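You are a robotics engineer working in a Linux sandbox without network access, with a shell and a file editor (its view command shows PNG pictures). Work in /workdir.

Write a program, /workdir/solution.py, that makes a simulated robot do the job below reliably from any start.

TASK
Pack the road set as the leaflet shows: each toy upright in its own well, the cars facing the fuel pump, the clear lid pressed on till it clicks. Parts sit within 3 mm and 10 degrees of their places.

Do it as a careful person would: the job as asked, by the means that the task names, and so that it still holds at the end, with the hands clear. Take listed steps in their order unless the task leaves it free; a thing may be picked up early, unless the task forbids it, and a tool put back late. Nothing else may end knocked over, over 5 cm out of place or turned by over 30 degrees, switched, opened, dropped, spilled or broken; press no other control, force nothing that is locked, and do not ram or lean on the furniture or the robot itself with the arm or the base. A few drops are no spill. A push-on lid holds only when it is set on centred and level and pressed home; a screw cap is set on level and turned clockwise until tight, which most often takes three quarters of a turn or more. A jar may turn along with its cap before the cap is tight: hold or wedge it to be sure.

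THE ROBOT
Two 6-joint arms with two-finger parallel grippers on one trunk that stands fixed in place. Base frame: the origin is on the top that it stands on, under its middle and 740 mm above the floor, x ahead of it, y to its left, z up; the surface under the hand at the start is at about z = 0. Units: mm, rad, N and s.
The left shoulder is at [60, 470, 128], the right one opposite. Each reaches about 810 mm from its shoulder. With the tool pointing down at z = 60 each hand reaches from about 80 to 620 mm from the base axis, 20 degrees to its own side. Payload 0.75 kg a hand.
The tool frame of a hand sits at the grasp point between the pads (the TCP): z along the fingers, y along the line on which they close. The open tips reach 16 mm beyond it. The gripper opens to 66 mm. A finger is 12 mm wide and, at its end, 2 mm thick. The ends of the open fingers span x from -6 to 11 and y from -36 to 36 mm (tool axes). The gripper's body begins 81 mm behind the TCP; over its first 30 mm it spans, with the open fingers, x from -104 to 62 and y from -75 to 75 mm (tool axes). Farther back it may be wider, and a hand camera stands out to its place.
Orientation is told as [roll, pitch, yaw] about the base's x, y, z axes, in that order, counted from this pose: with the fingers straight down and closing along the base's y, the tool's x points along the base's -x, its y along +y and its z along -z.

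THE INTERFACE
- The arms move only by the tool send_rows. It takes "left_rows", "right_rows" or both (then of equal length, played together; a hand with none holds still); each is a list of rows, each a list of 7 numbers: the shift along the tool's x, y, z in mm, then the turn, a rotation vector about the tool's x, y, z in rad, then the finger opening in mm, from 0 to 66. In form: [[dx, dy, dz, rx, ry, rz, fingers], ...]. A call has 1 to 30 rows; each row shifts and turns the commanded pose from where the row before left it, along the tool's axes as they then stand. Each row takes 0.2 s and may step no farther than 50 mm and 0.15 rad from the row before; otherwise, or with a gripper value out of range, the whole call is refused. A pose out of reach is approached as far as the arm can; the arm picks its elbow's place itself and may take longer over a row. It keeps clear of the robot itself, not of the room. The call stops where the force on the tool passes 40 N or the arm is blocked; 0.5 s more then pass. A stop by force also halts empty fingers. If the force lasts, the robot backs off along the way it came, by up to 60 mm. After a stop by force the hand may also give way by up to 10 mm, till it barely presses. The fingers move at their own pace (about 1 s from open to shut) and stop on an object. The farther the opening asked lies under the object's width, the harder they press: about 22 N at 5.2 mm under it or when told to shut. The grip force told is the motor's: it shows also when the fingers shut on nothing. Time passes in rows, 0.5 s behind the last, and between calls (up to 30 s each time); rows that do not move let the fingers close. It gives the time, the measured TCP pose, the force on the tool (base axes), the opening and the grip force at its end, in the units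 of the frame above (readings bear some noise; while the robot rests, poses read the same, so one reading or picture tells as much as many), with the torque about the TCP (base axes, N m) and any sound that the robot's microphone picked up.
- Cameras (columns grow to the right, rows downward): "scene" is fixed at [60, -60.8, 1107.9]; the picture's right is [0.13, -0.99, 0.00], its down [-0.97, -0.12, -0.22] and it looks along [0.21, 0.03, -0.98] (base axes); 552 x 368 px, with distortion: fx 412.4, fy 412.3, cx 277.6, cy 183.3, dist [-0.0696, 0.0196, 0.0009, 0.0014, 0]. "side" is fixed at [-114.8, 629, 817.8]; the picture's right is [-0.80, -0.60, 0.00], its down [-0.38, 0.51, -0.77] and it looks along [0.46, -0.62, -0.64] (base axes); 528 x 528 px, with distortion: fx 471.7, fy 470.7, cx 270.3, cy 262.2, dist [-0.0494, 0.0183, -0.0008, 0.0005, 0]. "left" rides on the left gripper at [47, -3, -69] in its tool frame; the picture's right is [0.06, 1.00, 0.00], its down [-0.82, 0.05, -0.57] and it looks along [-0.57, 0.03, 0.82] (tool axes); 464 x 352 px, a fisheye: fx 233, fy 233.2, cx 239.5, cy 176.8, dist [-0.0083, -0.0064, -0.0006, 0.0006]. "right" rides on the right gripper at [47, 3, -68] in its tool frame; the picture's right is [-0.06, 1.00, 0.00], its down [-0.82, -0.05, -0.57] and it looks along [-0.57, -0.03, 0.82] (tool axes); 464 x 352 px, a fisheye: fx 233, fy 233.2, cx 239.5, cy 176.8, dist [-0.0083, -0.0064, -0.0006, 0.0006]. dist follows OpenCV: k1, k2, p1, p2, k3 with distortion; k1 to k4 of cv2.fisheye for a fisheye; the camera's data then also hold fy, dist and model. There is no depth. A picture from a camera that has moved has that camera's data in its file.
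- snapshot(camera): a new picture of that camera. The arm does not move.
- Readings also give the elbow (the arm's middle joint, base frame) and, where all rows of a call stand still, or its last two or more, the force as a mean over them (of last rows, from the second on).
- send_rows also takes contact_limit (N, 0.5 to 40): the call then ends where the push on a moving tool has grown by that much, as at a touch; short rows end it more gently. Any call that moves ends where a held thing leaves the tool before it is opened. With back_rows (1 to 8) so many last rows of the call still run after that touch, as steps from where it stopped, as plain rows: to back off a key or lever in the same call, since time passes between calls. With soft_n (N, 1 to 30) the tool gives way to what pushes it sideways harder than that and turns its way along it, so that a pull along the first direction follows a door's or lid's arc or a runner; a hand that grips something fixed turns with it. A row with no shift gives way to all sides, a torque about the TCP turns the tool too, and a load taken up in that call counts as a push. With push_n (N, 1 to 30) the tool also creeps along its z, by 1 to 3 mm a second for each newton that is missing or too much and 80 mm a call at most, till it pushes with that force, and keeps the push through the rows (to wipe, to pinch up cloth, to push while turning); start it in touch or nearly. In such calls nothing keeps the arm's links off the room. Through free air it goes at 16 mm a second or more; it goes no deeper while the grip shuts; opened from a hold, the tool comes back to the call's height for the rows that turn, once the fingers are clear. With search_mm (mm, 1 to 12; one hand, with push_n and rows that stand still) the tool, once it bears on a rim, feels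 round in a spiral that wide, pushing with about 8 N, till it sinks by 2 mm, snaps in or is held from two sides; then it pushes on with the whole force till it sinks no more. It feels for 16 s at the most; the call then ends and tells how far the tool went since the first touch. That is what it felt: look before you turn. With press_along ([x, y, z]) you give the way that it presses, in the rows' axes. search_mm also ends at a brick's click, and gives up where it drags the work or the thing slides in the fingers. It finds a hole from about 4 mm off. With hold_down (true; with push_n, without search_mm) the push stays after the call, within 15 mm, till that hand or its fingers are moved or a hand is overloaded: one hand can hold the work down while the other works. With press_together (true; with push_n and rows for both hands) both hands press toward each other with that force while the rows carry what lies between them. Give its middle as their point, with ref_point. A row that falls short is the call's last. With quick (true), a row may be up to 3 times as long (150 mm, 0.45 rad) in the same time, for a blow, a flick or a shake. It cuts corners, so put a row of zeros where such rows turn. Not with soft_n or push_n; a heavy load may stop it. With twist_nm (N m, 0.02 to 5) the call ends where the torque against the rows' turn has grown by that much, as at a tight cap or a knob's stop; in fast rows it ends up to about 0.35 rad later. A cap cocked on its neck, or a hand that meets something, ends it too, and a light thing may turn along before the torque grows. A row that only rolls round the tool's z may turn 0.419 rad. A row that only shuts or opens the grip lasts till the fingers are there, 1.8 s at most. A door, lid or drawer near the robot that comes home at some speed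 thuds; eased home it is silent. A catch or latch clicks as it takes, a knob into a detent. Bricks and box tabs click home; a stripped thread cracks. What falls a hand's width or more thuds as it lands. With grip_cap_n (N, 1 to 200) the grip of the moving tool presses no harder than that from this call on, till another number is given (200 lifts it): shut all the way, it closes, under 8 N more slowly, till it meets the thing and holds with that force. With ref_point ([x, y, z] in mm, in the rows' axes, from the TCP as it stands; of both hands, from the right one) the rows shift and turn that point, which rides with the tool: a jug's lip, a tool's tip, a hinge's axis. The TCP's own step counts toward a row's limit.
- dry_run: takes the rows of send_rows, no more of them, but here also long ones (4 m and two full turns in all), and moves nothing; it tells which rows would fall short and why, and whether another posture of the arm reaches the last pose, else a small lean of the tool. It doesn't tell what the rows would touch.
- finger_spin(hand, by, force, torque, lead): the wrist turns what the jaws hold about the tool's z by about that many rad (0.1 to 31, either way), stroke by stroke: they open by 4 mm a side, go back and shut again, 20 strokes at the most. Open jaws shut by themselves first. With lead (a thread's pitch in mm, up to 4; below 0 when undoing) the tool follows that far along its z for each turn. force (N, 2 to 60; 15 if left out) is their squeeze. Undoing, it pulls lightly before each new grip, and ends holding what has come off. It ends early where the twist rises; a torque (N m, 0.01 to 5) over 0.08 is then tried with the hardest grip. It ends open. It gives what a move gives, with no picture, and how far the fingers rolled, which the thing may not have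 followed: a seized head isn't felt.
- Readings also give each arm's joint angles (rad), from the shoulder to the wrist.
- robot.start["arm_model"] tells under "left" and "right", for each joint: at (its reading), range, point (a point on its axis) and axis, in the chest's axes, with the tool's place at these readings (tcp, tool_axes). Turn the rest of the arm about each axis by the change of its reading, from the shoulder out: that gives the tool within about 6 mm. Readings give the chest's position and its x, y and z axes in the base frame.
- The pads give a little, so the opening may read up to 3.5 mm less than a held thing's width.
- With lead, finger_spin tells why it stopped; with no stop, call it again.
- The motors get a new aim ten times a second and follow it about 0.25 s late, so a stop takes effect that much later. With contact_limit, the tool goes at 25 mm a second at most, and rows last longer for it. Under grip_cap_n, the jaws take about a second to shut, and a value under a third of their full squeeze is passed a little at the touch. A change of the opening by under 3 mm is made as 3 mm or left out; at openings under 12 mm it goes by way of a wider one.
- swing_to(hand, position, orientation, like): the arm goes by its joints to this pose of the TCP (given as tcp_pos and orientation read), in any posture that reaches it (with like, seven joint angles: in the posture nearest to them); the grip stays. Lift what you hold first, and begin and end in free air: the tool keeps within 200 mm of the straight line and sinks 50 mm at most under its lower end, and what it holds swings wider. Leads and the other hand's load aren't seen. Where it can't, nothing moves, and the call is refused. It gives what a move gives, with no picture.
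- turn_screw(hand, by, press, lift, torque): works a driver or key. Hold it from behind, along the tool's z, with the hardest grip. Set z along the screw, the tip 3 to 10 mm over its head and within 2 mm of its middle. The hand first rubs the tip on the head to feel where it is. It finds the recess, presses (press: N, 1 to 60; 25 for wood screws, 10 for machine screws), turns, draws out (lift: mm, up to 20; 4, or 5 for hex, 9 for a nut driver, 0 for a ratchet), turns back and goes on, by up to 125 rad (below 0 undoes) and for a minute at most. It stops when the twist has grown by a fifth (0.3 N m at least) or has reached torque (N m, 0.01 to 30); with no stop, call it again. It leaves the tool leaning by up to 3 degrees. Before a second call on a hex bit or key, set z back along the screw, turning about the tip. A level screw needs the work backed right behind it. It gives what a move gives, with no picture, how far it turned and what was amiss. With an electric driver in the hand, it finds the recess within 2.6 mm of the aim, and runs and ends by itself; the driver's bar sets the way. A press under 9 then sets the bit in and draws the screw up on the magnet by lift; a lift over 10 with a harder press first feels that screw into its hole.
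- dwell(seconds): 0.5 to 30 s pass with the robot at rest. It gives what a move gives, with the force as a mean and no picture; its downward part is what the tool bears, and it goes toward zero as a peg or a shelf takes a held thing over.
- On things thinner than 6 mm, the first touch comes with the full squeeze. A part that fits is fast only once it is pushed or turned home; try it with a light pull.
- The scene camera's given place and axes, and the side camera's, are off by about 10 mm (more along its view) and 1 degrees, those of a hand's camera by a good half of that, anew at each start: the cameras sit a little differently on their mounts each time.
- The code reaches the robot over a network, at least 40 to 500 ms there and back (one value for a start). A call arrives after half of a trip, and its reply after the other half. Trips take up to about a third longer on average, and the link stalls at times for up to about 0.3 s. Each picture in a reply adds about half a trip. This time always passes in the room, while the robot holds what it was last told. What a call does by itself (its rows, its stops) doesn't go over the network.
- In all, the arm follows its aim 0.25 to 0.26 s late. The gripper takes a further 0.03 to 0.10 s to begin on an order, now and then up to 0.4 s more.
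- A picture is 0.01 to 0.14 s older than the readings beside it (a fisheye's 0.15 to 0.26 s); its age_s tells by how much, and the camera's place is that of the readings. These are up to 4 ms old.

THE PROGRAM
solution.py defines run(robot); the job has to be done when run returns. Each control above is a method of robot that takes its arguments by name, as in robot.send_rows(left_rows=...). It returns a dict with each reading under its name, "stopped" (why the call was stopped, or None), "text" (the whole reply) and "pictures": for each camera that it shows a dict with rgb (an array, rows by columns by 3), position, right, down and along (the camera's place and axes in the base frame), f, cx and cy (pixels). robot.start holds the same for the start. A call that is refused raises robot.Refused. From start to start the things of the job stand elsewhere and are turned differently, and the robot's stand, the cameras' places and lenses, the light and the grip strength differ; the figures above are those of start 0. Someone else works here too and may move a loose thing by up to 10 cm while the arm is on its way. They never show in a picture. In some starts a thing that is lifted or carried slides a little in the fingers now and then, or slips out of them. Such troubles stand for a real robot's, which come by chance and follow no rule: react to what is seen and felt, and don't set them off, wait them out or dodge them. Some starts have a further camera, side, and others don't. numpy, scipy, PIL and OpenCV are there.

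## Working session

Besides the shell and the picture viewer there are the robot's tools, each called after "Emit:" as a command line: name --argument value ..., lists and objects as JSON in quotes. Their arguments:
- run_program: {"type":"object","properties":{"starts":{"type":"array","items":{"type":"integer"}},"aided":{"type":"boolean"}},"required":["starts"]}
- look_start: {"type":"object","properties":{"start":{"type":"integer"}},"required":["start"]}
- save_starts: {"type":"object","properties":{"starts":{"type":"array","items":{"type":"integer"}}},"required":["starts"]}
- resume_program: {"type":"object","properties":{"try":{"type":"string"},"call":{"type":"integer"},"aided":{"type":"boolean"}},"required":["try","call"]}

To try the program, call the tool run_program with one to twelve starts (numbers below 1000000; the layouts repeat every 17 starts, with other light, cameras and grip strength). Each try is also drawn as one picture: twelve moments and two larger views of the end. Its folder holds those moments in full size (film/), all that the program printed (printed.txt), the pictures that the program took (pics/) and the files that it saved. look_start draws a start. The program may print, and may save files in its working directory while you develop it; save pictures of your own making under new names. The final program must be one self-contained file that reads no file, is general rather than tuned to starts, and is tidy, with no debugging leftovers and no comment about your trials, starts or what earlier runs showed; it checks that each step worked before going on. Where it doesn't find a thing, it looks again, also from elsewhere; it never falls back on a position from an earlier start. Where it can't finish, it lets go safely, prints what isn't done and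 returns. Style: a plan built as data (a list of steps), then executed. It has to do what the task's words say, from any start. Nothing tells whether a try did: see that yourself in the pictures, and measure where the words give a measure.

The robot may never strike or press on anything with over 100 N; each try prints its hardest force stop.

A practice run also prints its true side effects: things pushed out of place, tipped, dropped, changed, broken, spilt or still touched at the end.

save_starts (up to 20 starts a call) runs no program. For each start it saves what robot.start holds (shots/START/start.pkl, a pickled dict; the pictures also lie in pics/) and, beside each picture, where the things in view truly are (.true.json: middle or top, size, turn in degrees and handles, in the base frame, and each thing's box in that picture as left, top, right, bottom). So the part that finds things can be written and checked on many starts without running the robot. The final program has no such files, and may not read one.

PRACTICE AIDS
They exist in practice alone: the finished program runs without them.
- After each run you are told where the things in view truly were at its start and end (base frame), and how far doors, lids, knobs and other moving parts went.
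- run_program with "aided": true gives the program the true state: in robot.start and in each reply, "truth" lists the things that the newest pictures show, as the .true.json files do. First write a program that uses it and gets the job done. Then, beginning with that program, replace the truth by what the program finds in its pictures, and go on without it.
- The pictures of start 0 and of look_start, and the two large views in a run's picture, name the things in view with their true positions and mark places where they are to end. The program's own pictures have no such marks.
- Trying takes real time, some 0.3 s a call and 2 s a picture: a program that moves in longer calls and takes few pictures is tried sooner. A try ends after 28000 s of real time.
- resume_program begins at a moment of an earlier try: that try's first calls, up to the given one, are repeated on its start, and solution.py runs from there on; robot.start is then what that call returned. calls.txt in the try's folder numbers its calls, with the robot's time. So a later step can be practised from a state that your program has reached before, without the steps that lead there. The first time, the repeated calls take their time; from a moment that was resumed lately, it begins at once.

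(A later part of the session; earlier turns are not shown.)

```bash
cd /workdir && cat src/50_world.py src/55_search.py src/60_planner.py
```

```text
# ---------------------------------------------------------------- the surroundings, free space and paths

def solid(*parts):
    return Shape([("grey", part) for part in parts], spacing=4)


TABLE = solid(box(1600, 1600, -60, 0))
MAT_SHAPE = Shape([("mat", box(320, 842, 0, MAT_TOP))], spacing=8)
LEAFLET_SHEET = Shape([("white", prism([(0, 0), (141, 264), (144, 262), (3, 0)], 420))], spacing=6)
LEAFLET_STAND = solid(prism([(0, 0), (141, 264), (170, 264), (170, 0)], 426))
POT = Shape([("white", lathe((40, 0), (50, 78))), ("green", lathe((26, 78), (28, 120), (10, 135), sides=6))], spacing=3)
PLANT = solid(lathe((42, 0), (53, 78), (48, 150), sides=12), lathe((42, 150), (42, 240), sides=8))
MAST = solid(lathe((58, 0), (58, 90), sides=10), lathe((31, 0), (31, 700), sides=8))
ARM_FOOT = solid(lathe((108, 0), (108, 45), (70, 100), (70, 190), sides=10))
UNEXPLORED = solid(box(600, 1200, 0, 115, 300), box(300, 1200, 0, 300, 670))
FLANGE_TOP = -4.6
BASE_BLOCK = solid(box(280, 170, -9, 0), box(290, 180, MAT_TOP - BASE_TOP, FLANGE_TOP),
                   *(box(282, 4, -9, 5.4, y=y) for y in (-84, 84)), *(box(4, 172, -9, 5.4, x=x) for x in (-139, 139)))
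LID_HEIGHT = 61.5
HANDLE = Shape([("blue", box(90, 12.5, LID_HEIGHT, LID_HEIGHT + 19.5, bevel=1.2))])
LID = solid(box(290, 180, 0, LID_HEIGHT), *HANDLE.parts)

FINGER_SKIN = solid(FINGER_BLADE, FINGER_ROOT).skin(6.5)
BODY_SKIN = solid(box(60, 152, -113, -79), box(28, 26, -88, -58, 50), box(74, 92, -235, -111),
                  prism([(-108, -100), (-72, -88), (-25, -98), (-25, -152), (-102, -152)], 56)).skin(15)
LINK_RADIUS = 42.0


def finger_points(opening):
    finger = FINGER_SKIN + Y * opening / 2
    return np.vstack([finger, finger * MIRROR])


def hand_points(opening):
    return np.vstack([finger_points(opening), BODY_SKIN])


def distances(points, things, far):
    """Each point's distance from the things, up to far."""
    flat = points.reshape(-1, 3)
    free = np.full(len(flat), float(far))
    columns = np.ascontiguousarray(flat.T)
    for thing in things:
        corners = apply(thing.pose, thing.shape.corners)
        near = np.flatnonzero(columns[2] < corners[:, 2].max() + far)
        for axis in (1, 0):
            values = columns[axis, near]
            near = near[(values > corners[:, axis].min() - far) & (values < corners[:, axis].max() + far)]
        if len(near):
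            free[near] = np.minimum(free[near], thing.shape.distances(apply(inv(thing.pose), flat[near])).min(1))
    return free.reshape(points.shape[:-1])


def clearance(arm, q, points, things, far=20.0):
    """For a stack of joint positions, the least room that the forearm and the tool's points have."""
    elbow, wrist, tool, _ = arm.links(q)
    forearm = wrist[:, None] + (elbow - wrist)[:, None] * np.linspace(0, 1, 7)[:, None]
    return np.minimum(distances(apply(tool, points), things, far).min(1),
                      distances(forearm, things, far + LINK_RADIUS).min(1) - LINK_RADIUS)


def route(arm, goal, points, things):
    """Joint positions that lead from where the arm is to the goal with room to spare."""
    def tight(path):
        steps = np.vstack([np.linspace(a, b, 2 + int((abs(b - a) * [30, 30, 25, 14, 14, 9]).max()))
                           for a, b in zip(path, path[1:])])
        return clearance(arm, steps, points, things).min() < needed

    start = arm.goal
    needed = min(16, clearance(arm, np.array([start, goal]), points, things).min() - 2)
    detours = [[]] + [[(start + goal) / 2 + [0, -lift, 0, 0, 0, 0]] for lift in (0.04, 0.1)]
    for rise in (25, 55, 100):
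        detours.append([arm.inverse(shift(Z * rise) @ arm.forward(q)) for q in (start, goal)])
    random = np.random.default_rng(0)
    for spread in np.linspace(0.15, 0.7, 200):
        detours.append([start + (goal - start) * part + random.normal(0, spread, 6) * [0.6, 0.5, 0.5, 0.3, 0.5, 1]
                        - [0, 0.1, 0, 0, 0, 0] for part in ((0.5,) if spread < 0.4 else (0.2, 0.8))])
    for detour in detours:
        if all(arm.room(q) > 0 for q in detour) and not tight([start, *detour, goal]):
            return [*detour, goal]
    raise Trouble(f"there is no free path for the {arm.name} arm")


class World:
    """What is known to stand on the table."""

    def __init__(self, arms):
        self.table = Thing("table", TABLE, np.eye(4))
        self.fixtures = [Thing("mast", MAST, np.eye(4))]
        self.fixtures += [Thing("arm foot", ARM_FOOT, shift(arm.shoulder * [1, 1, 0])) for arm in arms]
        self.unexplored = Thing("unexplored space", UNEXPLORED, np.eye(4))
        self.toys = []
        self.base = self.lid = self.mat = None

    @property
    def floors(self):
        return [thing for thing in (self.table, self.mat, self.base) if thing]

    def obstacles(self, *without):
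        return [thing for thing in self.fixtures + self.toys + [self.lid, self.unexplored] if thing and thing not in without]

    def floor_levels(self, points):
        """The height of the table, the mat or the base's top under each point."""
        levels = np.zeros(len(points))
        for thing, level in ((self.mat, MAT_TOP), (self.base, BASE_TOP)):
            if thing:
                levels[(abs(apply(inv(thing.pose), points)[:, :2]) < thing.shape.corners[:, :2].max(0)).all(1)] = level
        return levels

    def has_room_for(self, toy):
        """Whether a toy could really be where it seems to be."""
        floor = self.floor_levels(toy.centre[None])[0]
        lowest = apply(toy.pose, toy.shape.corners)[:, 2].min()
        apart = all(np.linalg.norm(toy.centre - other.centre) > 15 for other in self.toys)
        return apart and -WELL_DEPTH - 5 < lowest - floor < 25 and lowest > -5

    def move_base(self, pose):
        self.base.pose = level_base(pose)
        for toy in self.toys:
            if toy.well:
                toy.pose = self.base.pose @ toy.well.seat

    def missing(self):
        """The names of the toys whose place is not known, in the order in which to look for them."""
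        known = [toy.name for toy in self.toys]
        return [name for name in KINDS for _ in range(sum(well.toy == name for well in WELLS) - known.count(name))]


# ---------------------------------------------------------------- finding things in pictures

FREE = np.array([0.1, 0.1, 0.1, 3, 3, 3])
LEVEL = np.array([0.1, 0.1, 2, 300, 300, 3])
ON_TABLE = np.array([0.01, 0.01, 50, 1e4, 1e4, 3])
SURE = 0.34


def table_grid(xs, ys, zs):
    return np.stack(np.meshgrid(xs, ys, zs, indexing="ij"), -1).reshape(-1, 3).astype(np.float32)


def climb(shape, poses, views, spread, chains=(96, 32, 12, 6, 3, 2, 1)):
    """Improve poses on the colour score by random steps, dropping the worse ones as it goes.

    spread: the first steps' size along and about the base frame's axes."""
    random = np.random.default_rng(0)
    poses = np.array(poses)
    for done, count in enumerate(chains):
        poses = poses[:count if done else None]
        steps = random.normal(size=(len(poses), max(int(160 / len(poses) ** 0.65), 3), 6)) * spread * 0.72 ** done
        steps[:, 0] = 0
        turns = Rotation.from_rotvec(steps[..., 3:].reshape(-1, 3)).as_matrix().reshape(steps.shape[:2] + (3, 3))
        turns = turns @ poses[:, None, :3, :3]
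        trials = frames(turns, apply(poses, shape.centre[None]) + steps[..., :3] - turns @ shape.centre)
        scores = shape.score(trials.reshape(-1, 4, 4), views)[0].reshape(len(poses), -1)
        poses = trials[np.arange(len(poses)), scores.argmax(1)][np.argsort(-scores.max(1))]
    return poses[0]


def refine(shape, pose, views, firmness, reaches=(4, 3, 2, 2), expected=None):
    """Fit a pose to the outline in the views; gives it with the share of the outline that was found.

    firmness: how it is held to the expected pose along and about the base frame's axes (pixels per mm and rad)."""
    expected = pose if expected is None else expected

    def prior(trial):
        return np.r_[apply(trial, shape.centre) - apply(expected, shape.centre), rotvec(trial @ inv(expected))] * firmness

    for reach in reaches:
        matches = [shape.match(view, pose, reach) for view in views]
        pose = align(pose, matches, max(reach / 4, 0.5), prior)
    support = np.concatenate([m.weights / (1 + m.misses(pose) ** 2) for m in matches])
    return pose, support.sum() / (len(support) + 12)


def agreement(shape, pose, views):
    """How well the colours in the views fit (-1 to 1), and how many whole views of the shape they amount to."""
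    (confirmed,), (visible,) = shape.score(pose[None], views)
    return confirmed / (visible + 20), visible / (np.linalg.norm(shape.surface[1], axis=1).sum() / 4)


def without_things(picture, things, margin=1):
    """The picture's usable pixels, less those that show the things."""
    to_camera = inv(picture.pose)
    return picture.clear * picture.hull_mask([apply(to_camera @ t.pose, part) for t in things for part in t.shape.parts], margin)


def views_of(world, kind, point, pictures, itself=None, count=5):
    """The pictures that show a toy's place best, each masked where other things hide it or look like it."""
    around = point + sphere_points(20) * kind.radius * 0.7
    on_base = world.floor_levels(point[None])[0] == BASE_TOP
    others = [thing for thing in world.fixtures + world.toys + [world.base] * (not on_base) if thing is not itself]
    ranked = []
    for picture in pictures:
        eye, pixels = picture.pose[:3, 3], picture.pixels(around)
        if sample(picture.clear, pixels).mean() > 0.2:
            distance = np.linalg.norm(point - eye)
            hiding = [thing for thing in others if thing.shape.colour == kind.colour
                      or np.linalg.norm(apply(thing.pose, thing.shape.corners).mean(0) - eye) < distance]
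            view = View(picture, without_things(picture, hiding), BASE_TOP + 0.5 if on_base else -np.inf)
            ranked.append((sample(view.mask, pixels).mean() / distance, view))
    ranked.sort(key=lambda entry: -entry[0])
    return [view for worth, view in ranked[:count] if worth > 0.25 * ranked[0][0]]


def colour_peaks(colour, pictures, things, grid, count):
    """The grid points at which the pictures agree best on a colour, apart from the known things."""
    votes, weights = np.zeros((2, len(grid)))
    for picture in pictures:
        mask = without_things(picture, things, 2)
        layers = cv2.blur(np.dstack([picture.evidence[..., colour] * mask + mask, mask]), (3, 3))
        seen = apply(inv(picture.pose).astype(np.float32), grid)
        found = sample(layers, picture.project(seen)).T * np.minimum(200 / np.linalg.norm(seen, axis=1), 1) ** 2
        votes, weights = votes + found[0], weights + found[1]
    votes = votes / (weights + 0.6)
    found = []
    while len(found) < count and votes.max() > 0.3:
        point = grid[votes.argmax()].astype(float)
        votes[np.linalg.norm(grid - point, axis=1) < 24] = 0
        if distances(point[None], things, 5)[0] > 0:
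            found.append(point)
    return found


def judge(kind, pose, views, firmness, **options):
    """Refine a toy's pose; gives it with a merit that is over SURE where the toy is really there."""
    pose, support = refine(kind, pose, views, firmness, **options)
    return pose, support + 0.35 * agreement(kind, pose, views)[0]


def place_toy(world, kind, point, views):
    """The best pose for a toy near a point, level on a floor or leaning, and its merit."""
    floors = set(world.floor_levels(point + sphere_points(12) * 25))
    found = []
    for number, rest in enumerate(kind.rests):
        yaws = np.arange(0, 2 * np.pi / (1 if number else kind.turns) - 0.01, 20 * DEG)
        seeds = [frame(Z * yaw, [*point[:2], floor]) @ rest for floor in floors for yaw in yaws]
        found.append(judge(kind, climb(kind, seeds, views, [8, 8, 0, 0, 0, 0.2], (40, 12, 5, 2, 1, 1)), views, LEVEL))
    level = max(found, key=lambda fit: fit[1])
    turns = Rotation.random(50, random_state=0).as_matrix()
    seeds = [level[0]] * 10 + list(frames(turns, point - turns @ kind.centre))
    leaning = judge(kind, climb(kind, seeds, views, [5, 5, 5, 0.25, 0.25, 0.25]), views, FREE)
    return leaning if leaning[1] > level[1] + 0.06 else level


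def find_toys(world, pictures, grid, ignored=()):
    """Add to the world those of the missing toys that the pictures show, apart from the ignored things."""
    for name in world.missing():
        kind, best, best_merit = KINDS[name], None, SURE
        for point in colour_peaks(kind.colour, pictures, [*world.fixtures, *world.toys, *ignored], grid, 5):
            views = views_of(world, kind, point, pictures)
            if views and best_merit < SURE + 0.16:
                pose, merit = place_toy(world, kind, point, views)
                toy = Thing(name, kind, pose)
                if merit > best_merit and world.has_room_for(toy) and agreement(kind, pose, views)[1] > 1.2:
                    best, best_merit = toy, merit
        if best:
            best.merit = best_merit  #DEV
            world.toys.append(best)


def footprint_match(pictures, world, bulk, grid):
    """The grid point at which a thing's footprint best fits where no picture shows the table's wood."""
    cell = grid[0, 1, 1] - grid[0, 0, 1]
    wood, looks = np.moveaxis(sum(sample(np.dstack([(p.evidence[..., WOOD] > -0.5) * p.clear, p.clear]), p.pixels(grid))
                                  for p in pictures), 2, 0)
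    hidden = (1 - 2 * np.minimum(wood / np.maximum(0.3 * looks, 0.5), 1)) * np.minimum(looks, 1)
    hidden[distances(grid + 4 * Z, world.fixtures + world.floors[1:], 20) < 8] = 0
    span = np.ceil(abs(bulk.corners[:, :2]).max(0) / cell).astype(int) + 5
    around = table_grid(*(np.arange(-n, n + 1) * cell for n in span), [4]).reshape(*(2 * span + 1), 3)
    inside = (bulk.distances(around).min(2) < 0).astype(np.uint8)
    border = cv2.morphologyEx(inside, cv2.MORPH_GRADIENT, np.ones((9, 9)))
    match = cv2.filter2D(hidden, -1, border * (2.0 * inside - 1), borderType=cv2.BORDER_CONSTANT)
    return grid.reshape(-1, 3)[match.argmax()]


def find_scenery(world, pictures):
    """Find the mat, the leaflet and the plant; tells whether all of them showed."""
    def fit(looks, place):
        views = [View(picture, without_things(picture, world.fixtures + [world.base])) for picture in pictures]
        pose = climb(looks, [shift(place)] * 6, views, [20, 20, 0, 0, 0, 0]) if looks is POT else shift(place)
        pose, support = refine(looks, pose, views, ON_TABLE, (8, 6, 4, 3, 2))
        supports.append(support)
        return pose

    supports = []
    grid = table_grid(range(40, 760, 4), range(-640, 640, 4), [0]).reshape(180, 320, 3)
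    world.mat = Thing("mat", MAT_SHAPE, fit(MAT_SHAPE, footprint_match(pictures, world, MAT_SHAPE, grid)))
    behind = grid[grid[:, 0, 0] > world.mat.pose[0, 3] + 140]
    leaflet = fit(LEAFLET_SHEET, footprint_match(pictures, world, LEAFLET_STAND, behind))
    world.fixtures.append(Thing("leaflet", LEAFLET_STAND, leaflet))
    for leaves in colour_peaks(GREEN, pictures, world.fixtures, behind.reshape(-1, 3) + np.float32([0, 0, 110]), 1):
        world.fixtures.append(Thing("plant", PLANT, fit(POT, leaves * [1, 1, 0])))
    return len(supports) == 3 and min(supports) > 0.25


def find_lid(pictures, things, grid):
    """The pose of the lid where it stands on the mat, from its handle; None if it does not show."""
    views = [View(picture, picture.clear) for picture in pictures]
    for point in colour_peaks(HANDLE.colour, pictures, things, grid, 3):
        seeds = [frame(Z * yaw, [*point[:2], MAT_TOP]) for yaw in np.arange(0, np.pi, 10 * DEG)]
        pose, support = refine(HANDLE, climb(HANDLE, seeds, views, [15, 15, 0, 0, 0, 0.1]), views, LEVEL, (6, 4, 3, 2, 2))
        if support > SURE:
            return pose
    return None


# ---------------------------------------------------------------- choosing grasps and transfers

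CONTACT = np.array([3.5, 0, 14.0])
STEEPEST = 66 * DEG
PICK_GAP, RELEASE_GAP = 12.0, 8.0
TRANSFER_COST = 3.0


@cache
def grasps_of(kind):
    """The tool's poses in the toy's frame with which the fingertips can pinch it, their widths and demerits."""
    poses, widths, demerits = [], [], []
    for (point, axis, width, demerit), side, pitch in itertools.product(kind.pinches, (1, -1), np.arange(0, 360, 7.5) * DEG):
        y = axis * side
        z = np.cross(y, Z) * np.sin(pitch) - Z * np.cos(pitch)
        pose = frame(np.c_[np.cross(y, z), y, z], point) @ shift(-CONTACT)
        if kind.distances(apply(pose, finger_points(width + 4))).min() > 0:
            poses.append(pose), widths.append(width), demerits.append(demerit)
    return np.array(poses), np.array(widths), np.array(demerits)


def finger_sweep(opening, ups):
    """The fingers' points in the tool's frame on their way straight down, for each direction of up."""
    rises = np.array([0, 9, 19, 30])[:, None, None] * ups[:, None, None]
    return (finger_points(min(opening, OPEN)) + rises).reshape(len(ups), -1, 3)


def hand_costs(world, arm, tools, width, gap, toy):
    """How awkward each tool pose is for taking or leaving a toy; infinite where it cannot be done."""
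    costs = np.full(len(tools), np.inf)
    q = arm.inverse(tools)
    room = np.minimum(arm.room(q), arm.room(arm.inverse(shift(Z * 55) @ tools)) + 0.04)
    chosen = np.flatnonzero(room > 0.06)
    if len(chosen):
        tools, q = tools[chosen], q[chosen]
        fingers = apply(tools, finger_sweep(width + gap, tools[:, 2, :3]))
        others = world.obstacles(toy)
        beside = np.minimum(distances(fingers, others, 12).min(1), clearance(arm, q, BODY_SKIN, others + world.floors, 15) - 3)
        below = distances(fingers[:, :2 * len(FINGER_SKIN)], world.floors, 8).min(1)
        tilt = np.arccos(np.clip(-tools[:, 2, 2], -1, 1))
        cost = (tilt / 0.7) ** 2 + (0.1 / room[chosen]) ** 2 + (4 / beside) ** 2 + (2 / below) ** 2
        costs[chosen] = np.where((beside > 1.8) & (below > 0.9), cost, np.inf)
    return costs


def stance_costs(world, arm, toy, poses, gap):
    """For toy poses that differ only in place and yaw: each grasp's cost, and the look-alike pose that it is best for."""
    kind = toy.shape
    grasps, widths, _ = grasps_of(kind)
    alike = poses[:, None] @ kind.alike
    tools = alike[:, :, None] @ grasps
    costs = np.full(tools.shape[:3], np.inf)
    for width in set(widths):
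        turns, numbers = np.nonzero((tools[0, :, :, 2, 2] < -np.cos(STEEPEST)) & (abs(tools[0, :, :, 2, 1]) < 0.6) & (widths == width))
        if len(turns):
            sweep = apply(grasps[numbers], finger_sweep(width + gap, tools[0, turns, numbers, 2, :3]))
            free = np.array([kind.distances(points).min() > 1 for points in sweep])
            turns, numbers = turns[free], numbers[free]
            for i in range(len(poses)):
                costs[i, turns, numbers] = hand_costs(world, arm, tools[i, turns, numbers], width, gap, toy)
    return costs.min(1), alike[np.arange(len(poses))[:, None], costs.argmin(1)]


def free_spots(world, toy):
    """Level places with room around them: two that both arms reach, and one in easy reach of each arm."""
    grid = table_grid(range(100, 440, 10), range(-420, 250, 10), [0]).astype(float)
    rings = [world.floor_levels(grid + np.array([np.cos(a), np.sin(a), 0]) * (toy.shape.radius + 4)) for a in np.arange(8) * np.pi / 4]
    grid[:, 2] = rings[0]
    room = distances(grid + 12 * Z, world.obstacles(toy) + [world.base], 90)
    room[np.ptp(rings, axis=0) > 0] = 0
    spots = []
    for zone in (abs(grid[:, 1]) < 90, abs(grid[:, 1]) < 130, (grid[:, 1] < -150) & (grid[:, 0] > 220), grid[:, 1] > 130):
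        best = np.argmax(room * zone - 0.03 * np.hypot(grid[:, 0] - 260, grid[:, 1] + 100))
        if room[best] * zone[best] > toy.shape.radius + 4:
            spots.append(grid[best])
            room[np.linalg.norm(grid - grid[best], axis=1) < 60] = 0
    return spots[:3]


def staging_poses(world, toy, rest):
    turns = toy.shape.turns if rest is toy.shape.rests[0] else 1
    yaws = np.arange(0, 2 * np.pi / turns - 0.01, 30 * DEG)
    return np.array([frame(Z * yaw, spot) @ rest for spot in free_spots(world, toy) for yaw in yaws])


@dataclass
class Transfer:
    """One pick and place: the arm takes the toy (posed as source) by the grasp and leaves it posed as target."""
    toy: Thing
    arm: Arm
    grasp: np.ndarray
    width: float
    source: np.ndarray
    target: np.ndarray
    well: Well
    cost: float


def plan_transfer(world, arms, toy, well, rests):
    """The first transfer of the cheapest way into the well; on the way the toy may be set down in the given rests."""
    grasps, widths, demerits = grasps_of(toy.shape)
    groups = [(toy.pose[None], PICK_GAP, 0), ((world.base.pose @ well.seat)[None], RELEASE_GAP, 0)]
    groups += [(staging_poses(world, toy, rest), PICK_GAP, 2 * (number > 0)) for number, rest in enumerate(rests)]
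    groups = [group for group in groups if len(group[0])]
    stances = [[stance_costs(world, arm, toy, poses, gap) for poses, gap, _ in groups] for arm in arms]
    costs, poses = (np.array([np.concatenate([stance[i] for stance in row]) for row in stances]) for i in (0, 1))
    costs[:, 1] *= 2
    extra = np.concatenate([[demerit] * len(group) for group, _, demerit in groups])
    to_go = np.full(len(extra), np.inf)
    to_go[1] = 0
    for _ in range(4):
        onward = (costs + (to_go + extra)[:, None])[:, 1:]
        totals = TRANSFER_COST + demerits + costs + onward.min(1, keepdims=True)
        to_go = totals.min((0, 2))
        to_go[1] = 0
    arm, grasp = np.unravel_index(totals[:, 0].argmin(), totals[:, 0].shape)
    target = 1 + onward[arm, :, grasp].argmin()
    return Transfer(toy, arms[arm], grasps[grasp], widths[grasp], poses[arm, 0, grasp], poses[arm, target, grasp],
                    well if target == 1 else None, to_go[0])


def best_transfer(world, arms, toys, well):
    """The best next transfer among toys of one kind; it tries set-downs only where the direct way is awkward."""
    rests = toys[0].shape.rests
    for allowed, good_enough in (([], 8), (rests[:1], 16), (rests, np.inf)):
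        best = min((plan_transfer(world, arms, toy, well, allowed) for toy in toys), key=lambda transfer: transfer.cost)
        if best.cost < good_enough:
            return best
    return None
```

```bash
cd /workdir && cat src/70_packer.py dev.py e6.py rl.py load.py
```

```text
# ---------------------------------------------------------------- the robot at work

# Where each hand looks over the table from: tool place, yaw and reach-out (degrees).
SURVEY_VIEWS = {
    "right": [((120, -170, 200), 0, -10), ((370, -60, 180), 0, 15), ((370, -300, 180), 0, 15), ((220, -300, 190), 60, -10),
              ((330, -460, 150), 75, 20), ((380, -440, 170), 105, 0), ((380, -220, 190), 165, -10),
              ((180, -230, 190), -150, 20), ((430, -340, 160), 180, -10)],
    "left": [((370, 280, 200), -135, 0), ((130, 180, 160), -90, 20), ((160, -10, 200), 15, -10), ((370, 150, 190), 0, 10),
             ((280, 300, 190), 0, 0)],
}
TOY_GRID = table_grid(range(0, 570, 4), range(-530, 260, 4), range(12, 56, 8))
LID_GRID = table_grid(range(150, 520, 4), range(-100, 520, 4), [MAT_TOP + LID_HEIGHT + 10])
KNOWN = np.array([0.15, 0.15, 3, 120, 120, 5])
IN_HAND = np.array([0.4, 0.4, 0.8, 20, 20, 20])
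LOOKING_HEIGHT = 82.0


class Packer:
    """Does the steps of the job. Each step checks its outcome and raises Trouble if it fails."""

    def __init__(self, robot):
        self.robot = robot
        self.arms = [Arm(robot, "right"), Arm(robot, "left")]
        self.world = World(self.arms)

    # Moving and looking.

    def travel(self, arm, pose, rest=1):
        """Take an arm and its load to a tool pose through free air, with the other arm out of the way."""
        for other in self.arms:
            if other is not arm:
                self.park(other)
        self.fly(arm, arm.inverse(pose), rest)

    def fly(self, arm, q, rest):
        points = hand_points(arm.opening)
        if arm.held:
            points = np.vstack([points, apply(arm.grip, arm.held.shape.cover)])
        arm.run(route(arm, q, points, self.world.floors + self.world.obstacles(arm.held)), rest=rest)

    def park(self, arm):
        if abs(arm.goal - parked(arm)).max() > 0.1:
            self.fly(arm, parked(arm), 0)

    def look(self, arm):
        picture = arm.look()
        picture.hide_fingers(inv(arm.mount))
        return picture

    def look_from(self, arm, pose):
        arm.opening = OPEN
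        self.travel(arm, arm.within_reach(pose))
        return self.look(arm)

    def overview(self):
        return Picture(self.robot.snapshot(camera="scene")["pictures"]["scene"])

    # Getting ready.

    def clear_the_view(self):
        for arm in self.arms:
            arm.anchor()
            arm.move(arm.within_reach(shift(Z * max(240 - arm.pose[2, 3], 0)) @ arm.pose), speed=30)
        for arm in self.arms:
            self.park(arm)

    def locate_base(self):
        """The base's rough pose: from the scene camera, or else from the hands' cameras."""
        for arm in [None] + self.arms:
            picture = self.look_from(arm, tool_pose([300, arm.side * 90, 230], 0)) if arm else self.overview()
            seen, count, share = search_base(picture, inv(picture.pose) @ shift(340, 0, BASE_TOP), 170, np.arange(0, 360, 5) * DEG)
            note("locate", count=count, share=share)  #DEV
            if count > 200 and share > 0.5:
                return level_base(picture.pose @ seen)
        raise Trouble("the base is nowhere to be seen")

    def sight_for_calibration(self, arm, base):
        """Pictures of the base from several sides with its pose in each, and the tool's pose in the camera's frame."""
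        pictures = []
        for view in CALIBRATION_VIEWS:
            self.travel(arm, calibration_pose(arm, base, view))
            pictures.append(arm.look())
        self.park(arm)
        fingers, _ = find_fingers(pictures, inv(arm.read_mount))
        sightings = []
        for picture in pictures:
            picture.hide_fingers(fingers)
            seen, _, share = search_base(picture, inv(picture.pose) @ base, 100, np.arange(-16, 17, 4) * DEG, (-15, 15))
            if share > 0.6:
                sightings.append((picture, seen))
        return sightings, fingers

    def calibrate(self):
        """Learn where the hands and their cameras truly are, by looking at the base."""
        base = self.locate_base()
        for _ in range(3):
            sightings, fingers = zip(*(self.sight_for_calibration(arm, base) for arm in self.arms))
            before, base = base, self.locate_base()
            if np.linalg.norm(difference(before, base) * [1, 1, 0, 0, 0, 150]) > 4 or min(map(len, sightings)) < 4:
                note("recal", moved=difference(before, base), n=list(map(len, sightings)))  #DEV
                continue
            fits, pose, misfits = solve_calibration(sum(sightings, []), dict(zip(self.arms, fingers)))
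            note("cal", fits={a.name: (f[0], f[1], a.read_mount) for a, f in fits.items()}, base=pose, misfit=misfits.max())  #DEV
            if np.median(misfits) < 1.5:
                for arm, seen in zip(self.arms, sightings):
                    arm.goal = arm.goal + fits[arm][0] - arm.offsets
                    (arm.offsets, arm.mount), arm.white = fits[arm], base_white(seen)
                self.world.base = Thing("base", BASE_BLOCK, pose)
                return
        raise Trouble("the arms could not be calibrated on the base")

    def survey_pictures(self, turn=0.0):
        return [self.look_from(arm, tool_pose(at, (yaw + turn) * DEG, reach_out * DEG))
                for arm in self.arms for at, yaw, reach_out in SURVEY_VIEWS[arm.name]]

    def survey(self):
        """Find the toys, the lid and what stands around them."""
        world, pictures = self.world, self.survey_pictures()
        if find_scenery(world, pictures):
            world.unexplored = None
        lid = find_lid(pictures, world.fixtures, LID_GRID)
        world.lid = Thing("lid", LID, lid)
        find_toys(world, pictures, TOY_GRID, [world.base])
        note("survey", world=dump(world), missing=world.missing(), merit=min(t.merit for t in world.toys))  #DEV

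    # Keeping track.

    def track(self, toy, picture):
        """Check a resting toy against a picture and refine its pose; None if too little of it shows."""
        views = views_of(self.world, toy.shape, toy.centre, [picture], toy)
        if not views or agreement(toy.shape, toy.pose, views)[1] < 0.45:
            return None
        fits = [judge(toy.shape, toy.pose, views, KNOWN, reaches=(6, 4, 3, 2, 2))]
        if fits[0][1] < SURE + 0.16:
            fits.append(judge(toy.shape, climb(toy.shape, [toy.pose] * 6, views, [5, 5, 0, 0, 0, 0.15], (6, 3, 1, 1)), views, KNOWN))
        pose, merit = max(fits, key=lambda fit: fit[1])
        note("track", name=toy.name, pose=pose, was=toy.pose, merit=merit, camera=picture.pose, packed=bool(toy.well))  #DEV
        if merit > SURE - 0.06 and not toy.well:
            toy.pose = pose
        return merit > SURE - 0.06

    def sight_held(self, picture, lowest=-np.inf):
        """Measure how the toy sits in the fingers; gives its pose."""
        arm = picture.arm
        toy, kind, expected = arm.held, arm.held.shape, arm.pose @ arm.grip
        alike = [other for other in self.world.toys if other.shape.colour == kind.colour and other is not toy]
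        views = [View(picture, without_things(picture, alike), lowest)]
        fits = [judge(kind, expected, views, IN_HAND, reaches=(7, 5, 3, 2, 2))]
        if fits[0][1] < SURE + 0.2:
            guess = climb(kind, [expected] * 16, views, [4, 4, 4, 0.15, 0.15, 0.15], (16, 8, 4, 2, 1, 1))
            fits.append(judge(kind, guess, views, IN_HAND / 3))
        pose, merit = max(fits, key=lambda fit: fit[1])
        note("held", name=toy.name, pose=pose, was=expected, merit=merit, camera=picture.pose, tool=arm.pose, lowest=lowest)  #DEV
        if merit < SURE - 0.1:
            raise Trouble(f"the {toy.name} does not show in the fingers")
        toy.pose, arm.grip = pose, inv(arm.pose) @ pose
        return pose

    def sight_base(self, picture):
        """Measure the base's pose in a close picture; gives it as this arm sees it."""
        world = self.world
        mask = without_things(picture, [toy for toy in world.toys if toy.well or toy is picture.arm.held], 2)
        expected = inv(picture.pose) @ world.base.pose

        def prior(trial):
            return difference(expected, trial) * [0.02, 0.02, 0.5, 300, 300, 10]

        seen, count, share = fit_base(picture, expected, (6, 4, 3, 2, 2), mask, prior)
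        note("base", pose=picture.pose @ seen, was=world.base.pose, count=count, share=share)  #DEV
        if count < 25 or share < 0.5:
            raise Trouble("the base is not where it was")
        world.move_base(picture.pose @ seen)
        return picture.pose @ seen

    # Picking and placing.

    def pick(self, transfer):
        """Look at the toy from above, pinch it and lift it."""
        arm, toy = transfer.arm, transfer.toy
        in_toy = inv(toy.pose) @ transfer.source @ transfer.grasp
        tool = toy.pose @ in_toy
        rise = max(LOOKING_HEIGHT - apply(tool, CONTACT)[2], 45)
        arm.opening = OPEN
        self.travel(arm, shift(Z * rise) @ tool)
        if self.track(toy, self.look(arm)) is False:
            raise Trouble(f"the {toy.name} is not where it was")
        tool = toy.pose @ in_toy
        arm.set_fingers(transfer.width + PICK_GAP)
        arm.move(shift(Z * 28) @ tool, shift(Z * 14) @ tool, tool, speed=12, rest=1)
        note("at", want=tool, got=arm.pose, miss=difference(tool, arm.pose))  #DEV
        arm.set_fingers(0)
        note("grip", width=arm.width, want=transfer.width)  #DEV
        if not -4.5 < arm.width - transfer.width < 4:
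            raise Trouble(f"the fingers missed the {toy.name}")
        grip = inv(arm.pose) @ toy.pose @ in_toy @ inv(transfer.grasp)
        arm.held, arm.grip = toy, shift(-Y * apply(grip @ transfer.grasp, CONTACT)[1]) @ grip
        arm.rise(rise, speed=16)

    def release(self, arm, gap):
        arm.set_fingers(arm.width + gap)
        arm.held = None
        arm.rise(50, speed=14, rest=1)

    def set_down(self, arm, target):
        """Stand the held toy on the table or the mat."""
        toy = arm.held
        self.travel(arm, shift(Z * 40) @ target @ inv(arm.grip))
        self.sight_held(self.look(arm))
        tool = shift(Z * 0.3) @ target @ inv(arm.grip)
        arm.move(shift(Z * 16) @ tool, shift(Z * 6) @ tool, tool, speed=10, rest=1)
        toy.pose = target
        self.release(arm, PICK_GAP + 2)

    def offset_from_seat(self, arm, well, lowest=-np.inf):
        """From one picture: the held toy's pose, and the nearest pose in which it sits in the well."""
        picture = self.look(arm)
        pose = self.sight_held(picture, lowest)
        seats = self.sight_base(picture) @ well.seat @ arm.held.shape.alike
        seat = seats[np.einsum("nij,ij->n", seats[:, :3, :3], pose[:3, :3]).argmax()]
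        note("seat", off=difference(seat, pose))  #DEV
        return pose, seat

    def insert(self, arm, well, target):
        """Lower the held toy into its well, steering by the hand's camera."""
        toy = arm.held
        self.travel(arm, shift(Z * (WELL_DEPTH + 26)) @ target @ inv(arm.grip))
        for attempt in range(5):
            pose, seat = self.offset_from_seat(arm, well)
            hover = shift(Z * (WELL_DEPTH + 3.5)) @ seat @ inv(pose) @ arm.forward(arm.goal)
            arm.move(shift(Z * 12) @ hover, shift(Z * 5) @ hover, hover, speed=8, rest=1)
            for _ in range(3):
                pose, seat = self.offset_from_seat(arm, well)
                foot, aim = (apply(p, toy.shape.centre - unit(p[2, :3]) * toy.shape.height / 2) for p in (pose, seat))
                sideways, yaw = (aim - foot) * [1, 1, 0], rotvec(seat @ inv(pose))[2] * (toy.shape.turns < 12)
                if np.linalg.norm(sideways) > 0.25 or abs(yaw) > 0.005:
                    arm.nudge(foot, sideways, yaw)
                if np.linalg.norm(sideways) + 30 * abs(yaw) < 0.8:
                    break
            arm.rise(aim[2] + WELL_DEPTH - 5.5 - foot[2], speed=3, rest=1)
            note("down", force=arm.reply[f"{arm.name}_contact_force"], lag=arm.pose[:3, 3] - arm.forward(arm.goal)[:3, 3])  #DEV
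            pose, seat = self.offset_from_seat(arm, well, BASE_TOP + 0.5)
            foot, aim = (apply(p, toy.shape.centre - unit(p[2, :3]) * toy.shape.height / 2) for p in (pose, seat))
            if foot[2] - aim[2] < WELL_DEPTH - 3 and np.linalg.norm((foot - aim)[:2]) < 2:
                arm.rise(aim[2] + 1.5 - foot[2], speed=3)
                toy.well = well
                toy.pose = self.world.base.pose @ well.seat
                self.release(arm, RELEASE_GAP + 2)
                note("released", name=toy.name, attempt=attempt)  #DEV
                self.track(toy, self.look(arm))
                return
            arm.rise(22, speed=8, rest=1)
        raise Trouble(f"the {toy.name} would not go into its well")

    def pack(self, well):
        world = self.world
        for _ in range(6):
            toys = [toy for toy in world.toys if toy.name == well.toy and not toy.well]
            transfer = best_transfer(world, self.arms, toys, well)
            note("plan", name=well.toy, arm=transfer.arm.name, cost=transfer.cost, well=bool(transfer.well), width=transfer.width, tool=transfer.target @ transfer.grasp)  #DEV
            self.pick(transfer)
            if transfer.well:
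                self.insert(transfer.arm, well, transfer.target)
                return
            self.set_down(transfer.arm, transfer.target)




# ------------------------------------------------ development harness
import pickle, time, traceback


class Logged:
    def __init__(self, robot):
        self.robot, self.start, self.Refused, self.log = robot, robot.start, robot.Refused, []
        self.notes = []

    def __getattr__(self, name):
        f = getattr(self.robot, name)

        def call(**kw):
            rep = f(**kw)
            slim = dict(rep)
            if rep.get("pictures"):
                slim["pictures"] = {c: {k: v for k, v in p.items() if k != "rgb"} for c, p in rep["pictures"].items()}
            self.log.append((name, kw, slim))
            return rep
        return call

    def note(self, tag, **data):
        self.notes.append((len(self.log), tag, data))

    def save(self):
        pickle.dump((self.start, self.log, self.notes), open("log.pkl", "wb"))


ROBOT = None


def note(tag, **data):
    if ROBOT: ROBOT.note(tag, **data)


def dump(world):
    return dict(toys=[(t.name, t.pose, WELLS.index(t.well) if t.well else None) for t in world.toys], fixtures=[(t.name, t.pose) for t in world.fixtures],
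                mat=world.mat and world.mat.pose, lid=world.lid and world.lid.pose, base=world.base.pose)


def run(robot):
    np.set_printoptions(suppress=True, linewidth=200, precision=2)
    global ROBOT
    robot = ROBOT = Logged(robot)
    try:
        experiment(robot)
    except Exception:
        print(traceback.format_exc()[-900:])
    finally:
        robot.save()


def experiment(robot):
    p = Packer(robot)
    p.clear_the_view(); p.calibrate(); p.survey()
    for step in LEAFLET:
        for well in sorted(step, key=lambda w: -np.linalg.norm((p.world.base.pose @ w.seat)[:3, 3] - p.arms[0].shoulder)):
            try:
                p.pack(well)
            except Trouble as t:
                print(t); note("trouble", text=str(t))
                for arm in p.arms:
                    if arm.held:
                        toy = arm.held
                        if isinstance(t, Stopped): raise
                        arm.rise(30)
                        p.set_down(arm, frame(Z * heading(arm.pose @ arm.grip), free_spots(p.world, toy)[-1]))
                    elif arm.pose[2, 3] < 80:
                        arm.set_fingers(arm.width + 14); arm.rise(60)
    for arm in p.arms: p.park(arm)
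from lib import *
import pickle,sys,glob
np.set_printoptions(suppress=True,linewidth=250,precision=1,formatter={'float':lambda x:f'{x:.1f}'})
def d6(v): return '['+' '.join(f'{x:.1f}' for x in v[:3])+' | '+' '.join(f'{x/DEG:.1f}' for x in v[3:])+']'
def show(run,lo=0,hi=10**9,tags=None):
    st,log,notes=pickle.load(open(glob.glob(f'runs/{run}')[0]+'/log.pkl','rb'))
    for i,tag,d in notes:
        if not lo<=i<=hi or (tags and tag not in tags): continue
        if tag=='plan': print(f"\n{i} PLAN {d['name']} {d['arm']} c{d['cost']:.1f} well={d['well']} w{d['width']:.0f} ro{-np.arcsin(d['tool'][2,0])/DEG:.0f} at{d['tool'][:3,3]}",end='')
        elif tag=='track': print(f"\n {i} track {d['name']} m{d['merit']:.2f} {d6(difference(d['was'],d['pose']))}",end='')
        elif tag=='at': print(f" at{d6(d['miss'])}",end='')
        elif tag=='grip': print(f" grip {d['width']}",end='')
        elif tag=='held':
            T=d['tool'];a,b=inv(T)@d['was'],inv(T)@d['pose'];k=KINDS[d['name']]
            print(f"\n {i} held m{d['merit']:.2f} {d6(np.r_[apply(b,k.centre)-apply(a,k.centre),rotvec(b@inv(a))])}",end='')
        elif tag=='base': print(f" base n{d['count']} {d['share']:.2f} {d6(difference(d['was'],d['pose']))}",end='')
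        elif tag=='seat': print(f" OFF{d6(d['off'])}",end='')
        elif tag=='down': print(f"\n   down F{d['force']} lag{d['lag']}",end='')
        elif tag=='cal': print(f"\n{i} cal misfit {d['misfit']:.1f}",end='')
        elif tag=='survey': print(f"\n{i} survey",d['missing'],round(d['merit'],2),end='')
        else: print(f"\n{i} {tag}",{k:(v.round(2) if isinstance(v,np.ndarray) else round(float(v),2) if isinstance(v,float) else v) for k,v in d.items() if k!='world'},end='')
    print()
if __name__=='__main__': show(sys.argv[1],*map(int,sys.argv[2:4]),*([sys.argv[4].split(',')] if len(sys.argv)>4 else []))
from lib import *
import pickle,glob
from PIL import Image
np.set_printoptions(suppress=True,linewidth=170,precision=2)
class Fake: pass
def load(run):
    d=glob.glob(f'/workdir/runs/{run}')[0]
    st,log,notes=pickle.load(open(d+'/log.pkl','rb'))
    fs=iter(sorted([f for f in glob.glob(d+'/pics/*.png') if not f.split('/')[-1].startswith('000_')],key=lambda f:int(f.split('/')[-1].split('_')[0])))
    for i,(n,kw,rep) in enumerate(log):
        for c,p in (rep.get('pictures') or {}).items():
            f=next(fs);assert f.endswith(c+'.png');p['rgb']=np.array(Image.open(f).convert('RGB'))
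    return st,log,notes
def arms_of(st,notes):
    r=Fake();r.start=st;arms={h:Arm(r,h) for h in('right','left')}
    cal=[n for n in notes if n[1]=='cal'][0][2]
    for h,(o,m,rm) in cal['fits'].items(): arms[h].offsets,arms[h].mount,arms[h].read_mount=o,m,rm
    return arms,cal['base']
def pic(log,i,arms):
    c,d=list(log[i][2]['pictures'].items())[0];p=Picture(d);p.index=i
    if c in arms:
        a=arms[c];p.arm=a;p.opening=[l[2][c+'_width'] for l in log[:i] if c+'_width' in l[2]][-1]
        a.reply=[l[2] for l in log[:i] if c+'_width' in l[2]][-1];p.joints=a.joints-a.offsets;p.pose=a.forward(p.joints+a.offsets)@a.mount
    return p
def bgr(p): return np.clip(p.rgb[...,::-1],0,255).astype(np.uint8).copy()
def closeup(p,c,half=45,n=240,up=Z):
    "virtual pinhole view centred on world point c"
    z=unit(c-p.pose[:3,3]);x=unit(np.cross(z,up));y=np.cross(z,x)
    g=np.linspace(-half,half,n);P=c+g[None,:,None]*x+g[:,None,None]*y
    im=cv2.remap(bgr(p),p.pixels(P).astype(np.float32),None,cv2.INTER_CUBIC)
    def proj(W):
        d=W-p.pose[:3,3];s=np.linalg.norm(c-p.pose[:3,3])/(d@z)
        return (np.stack([d@x*s,d@y*s],-1)+half)*(n-1)/2/half
    return im,proj
```

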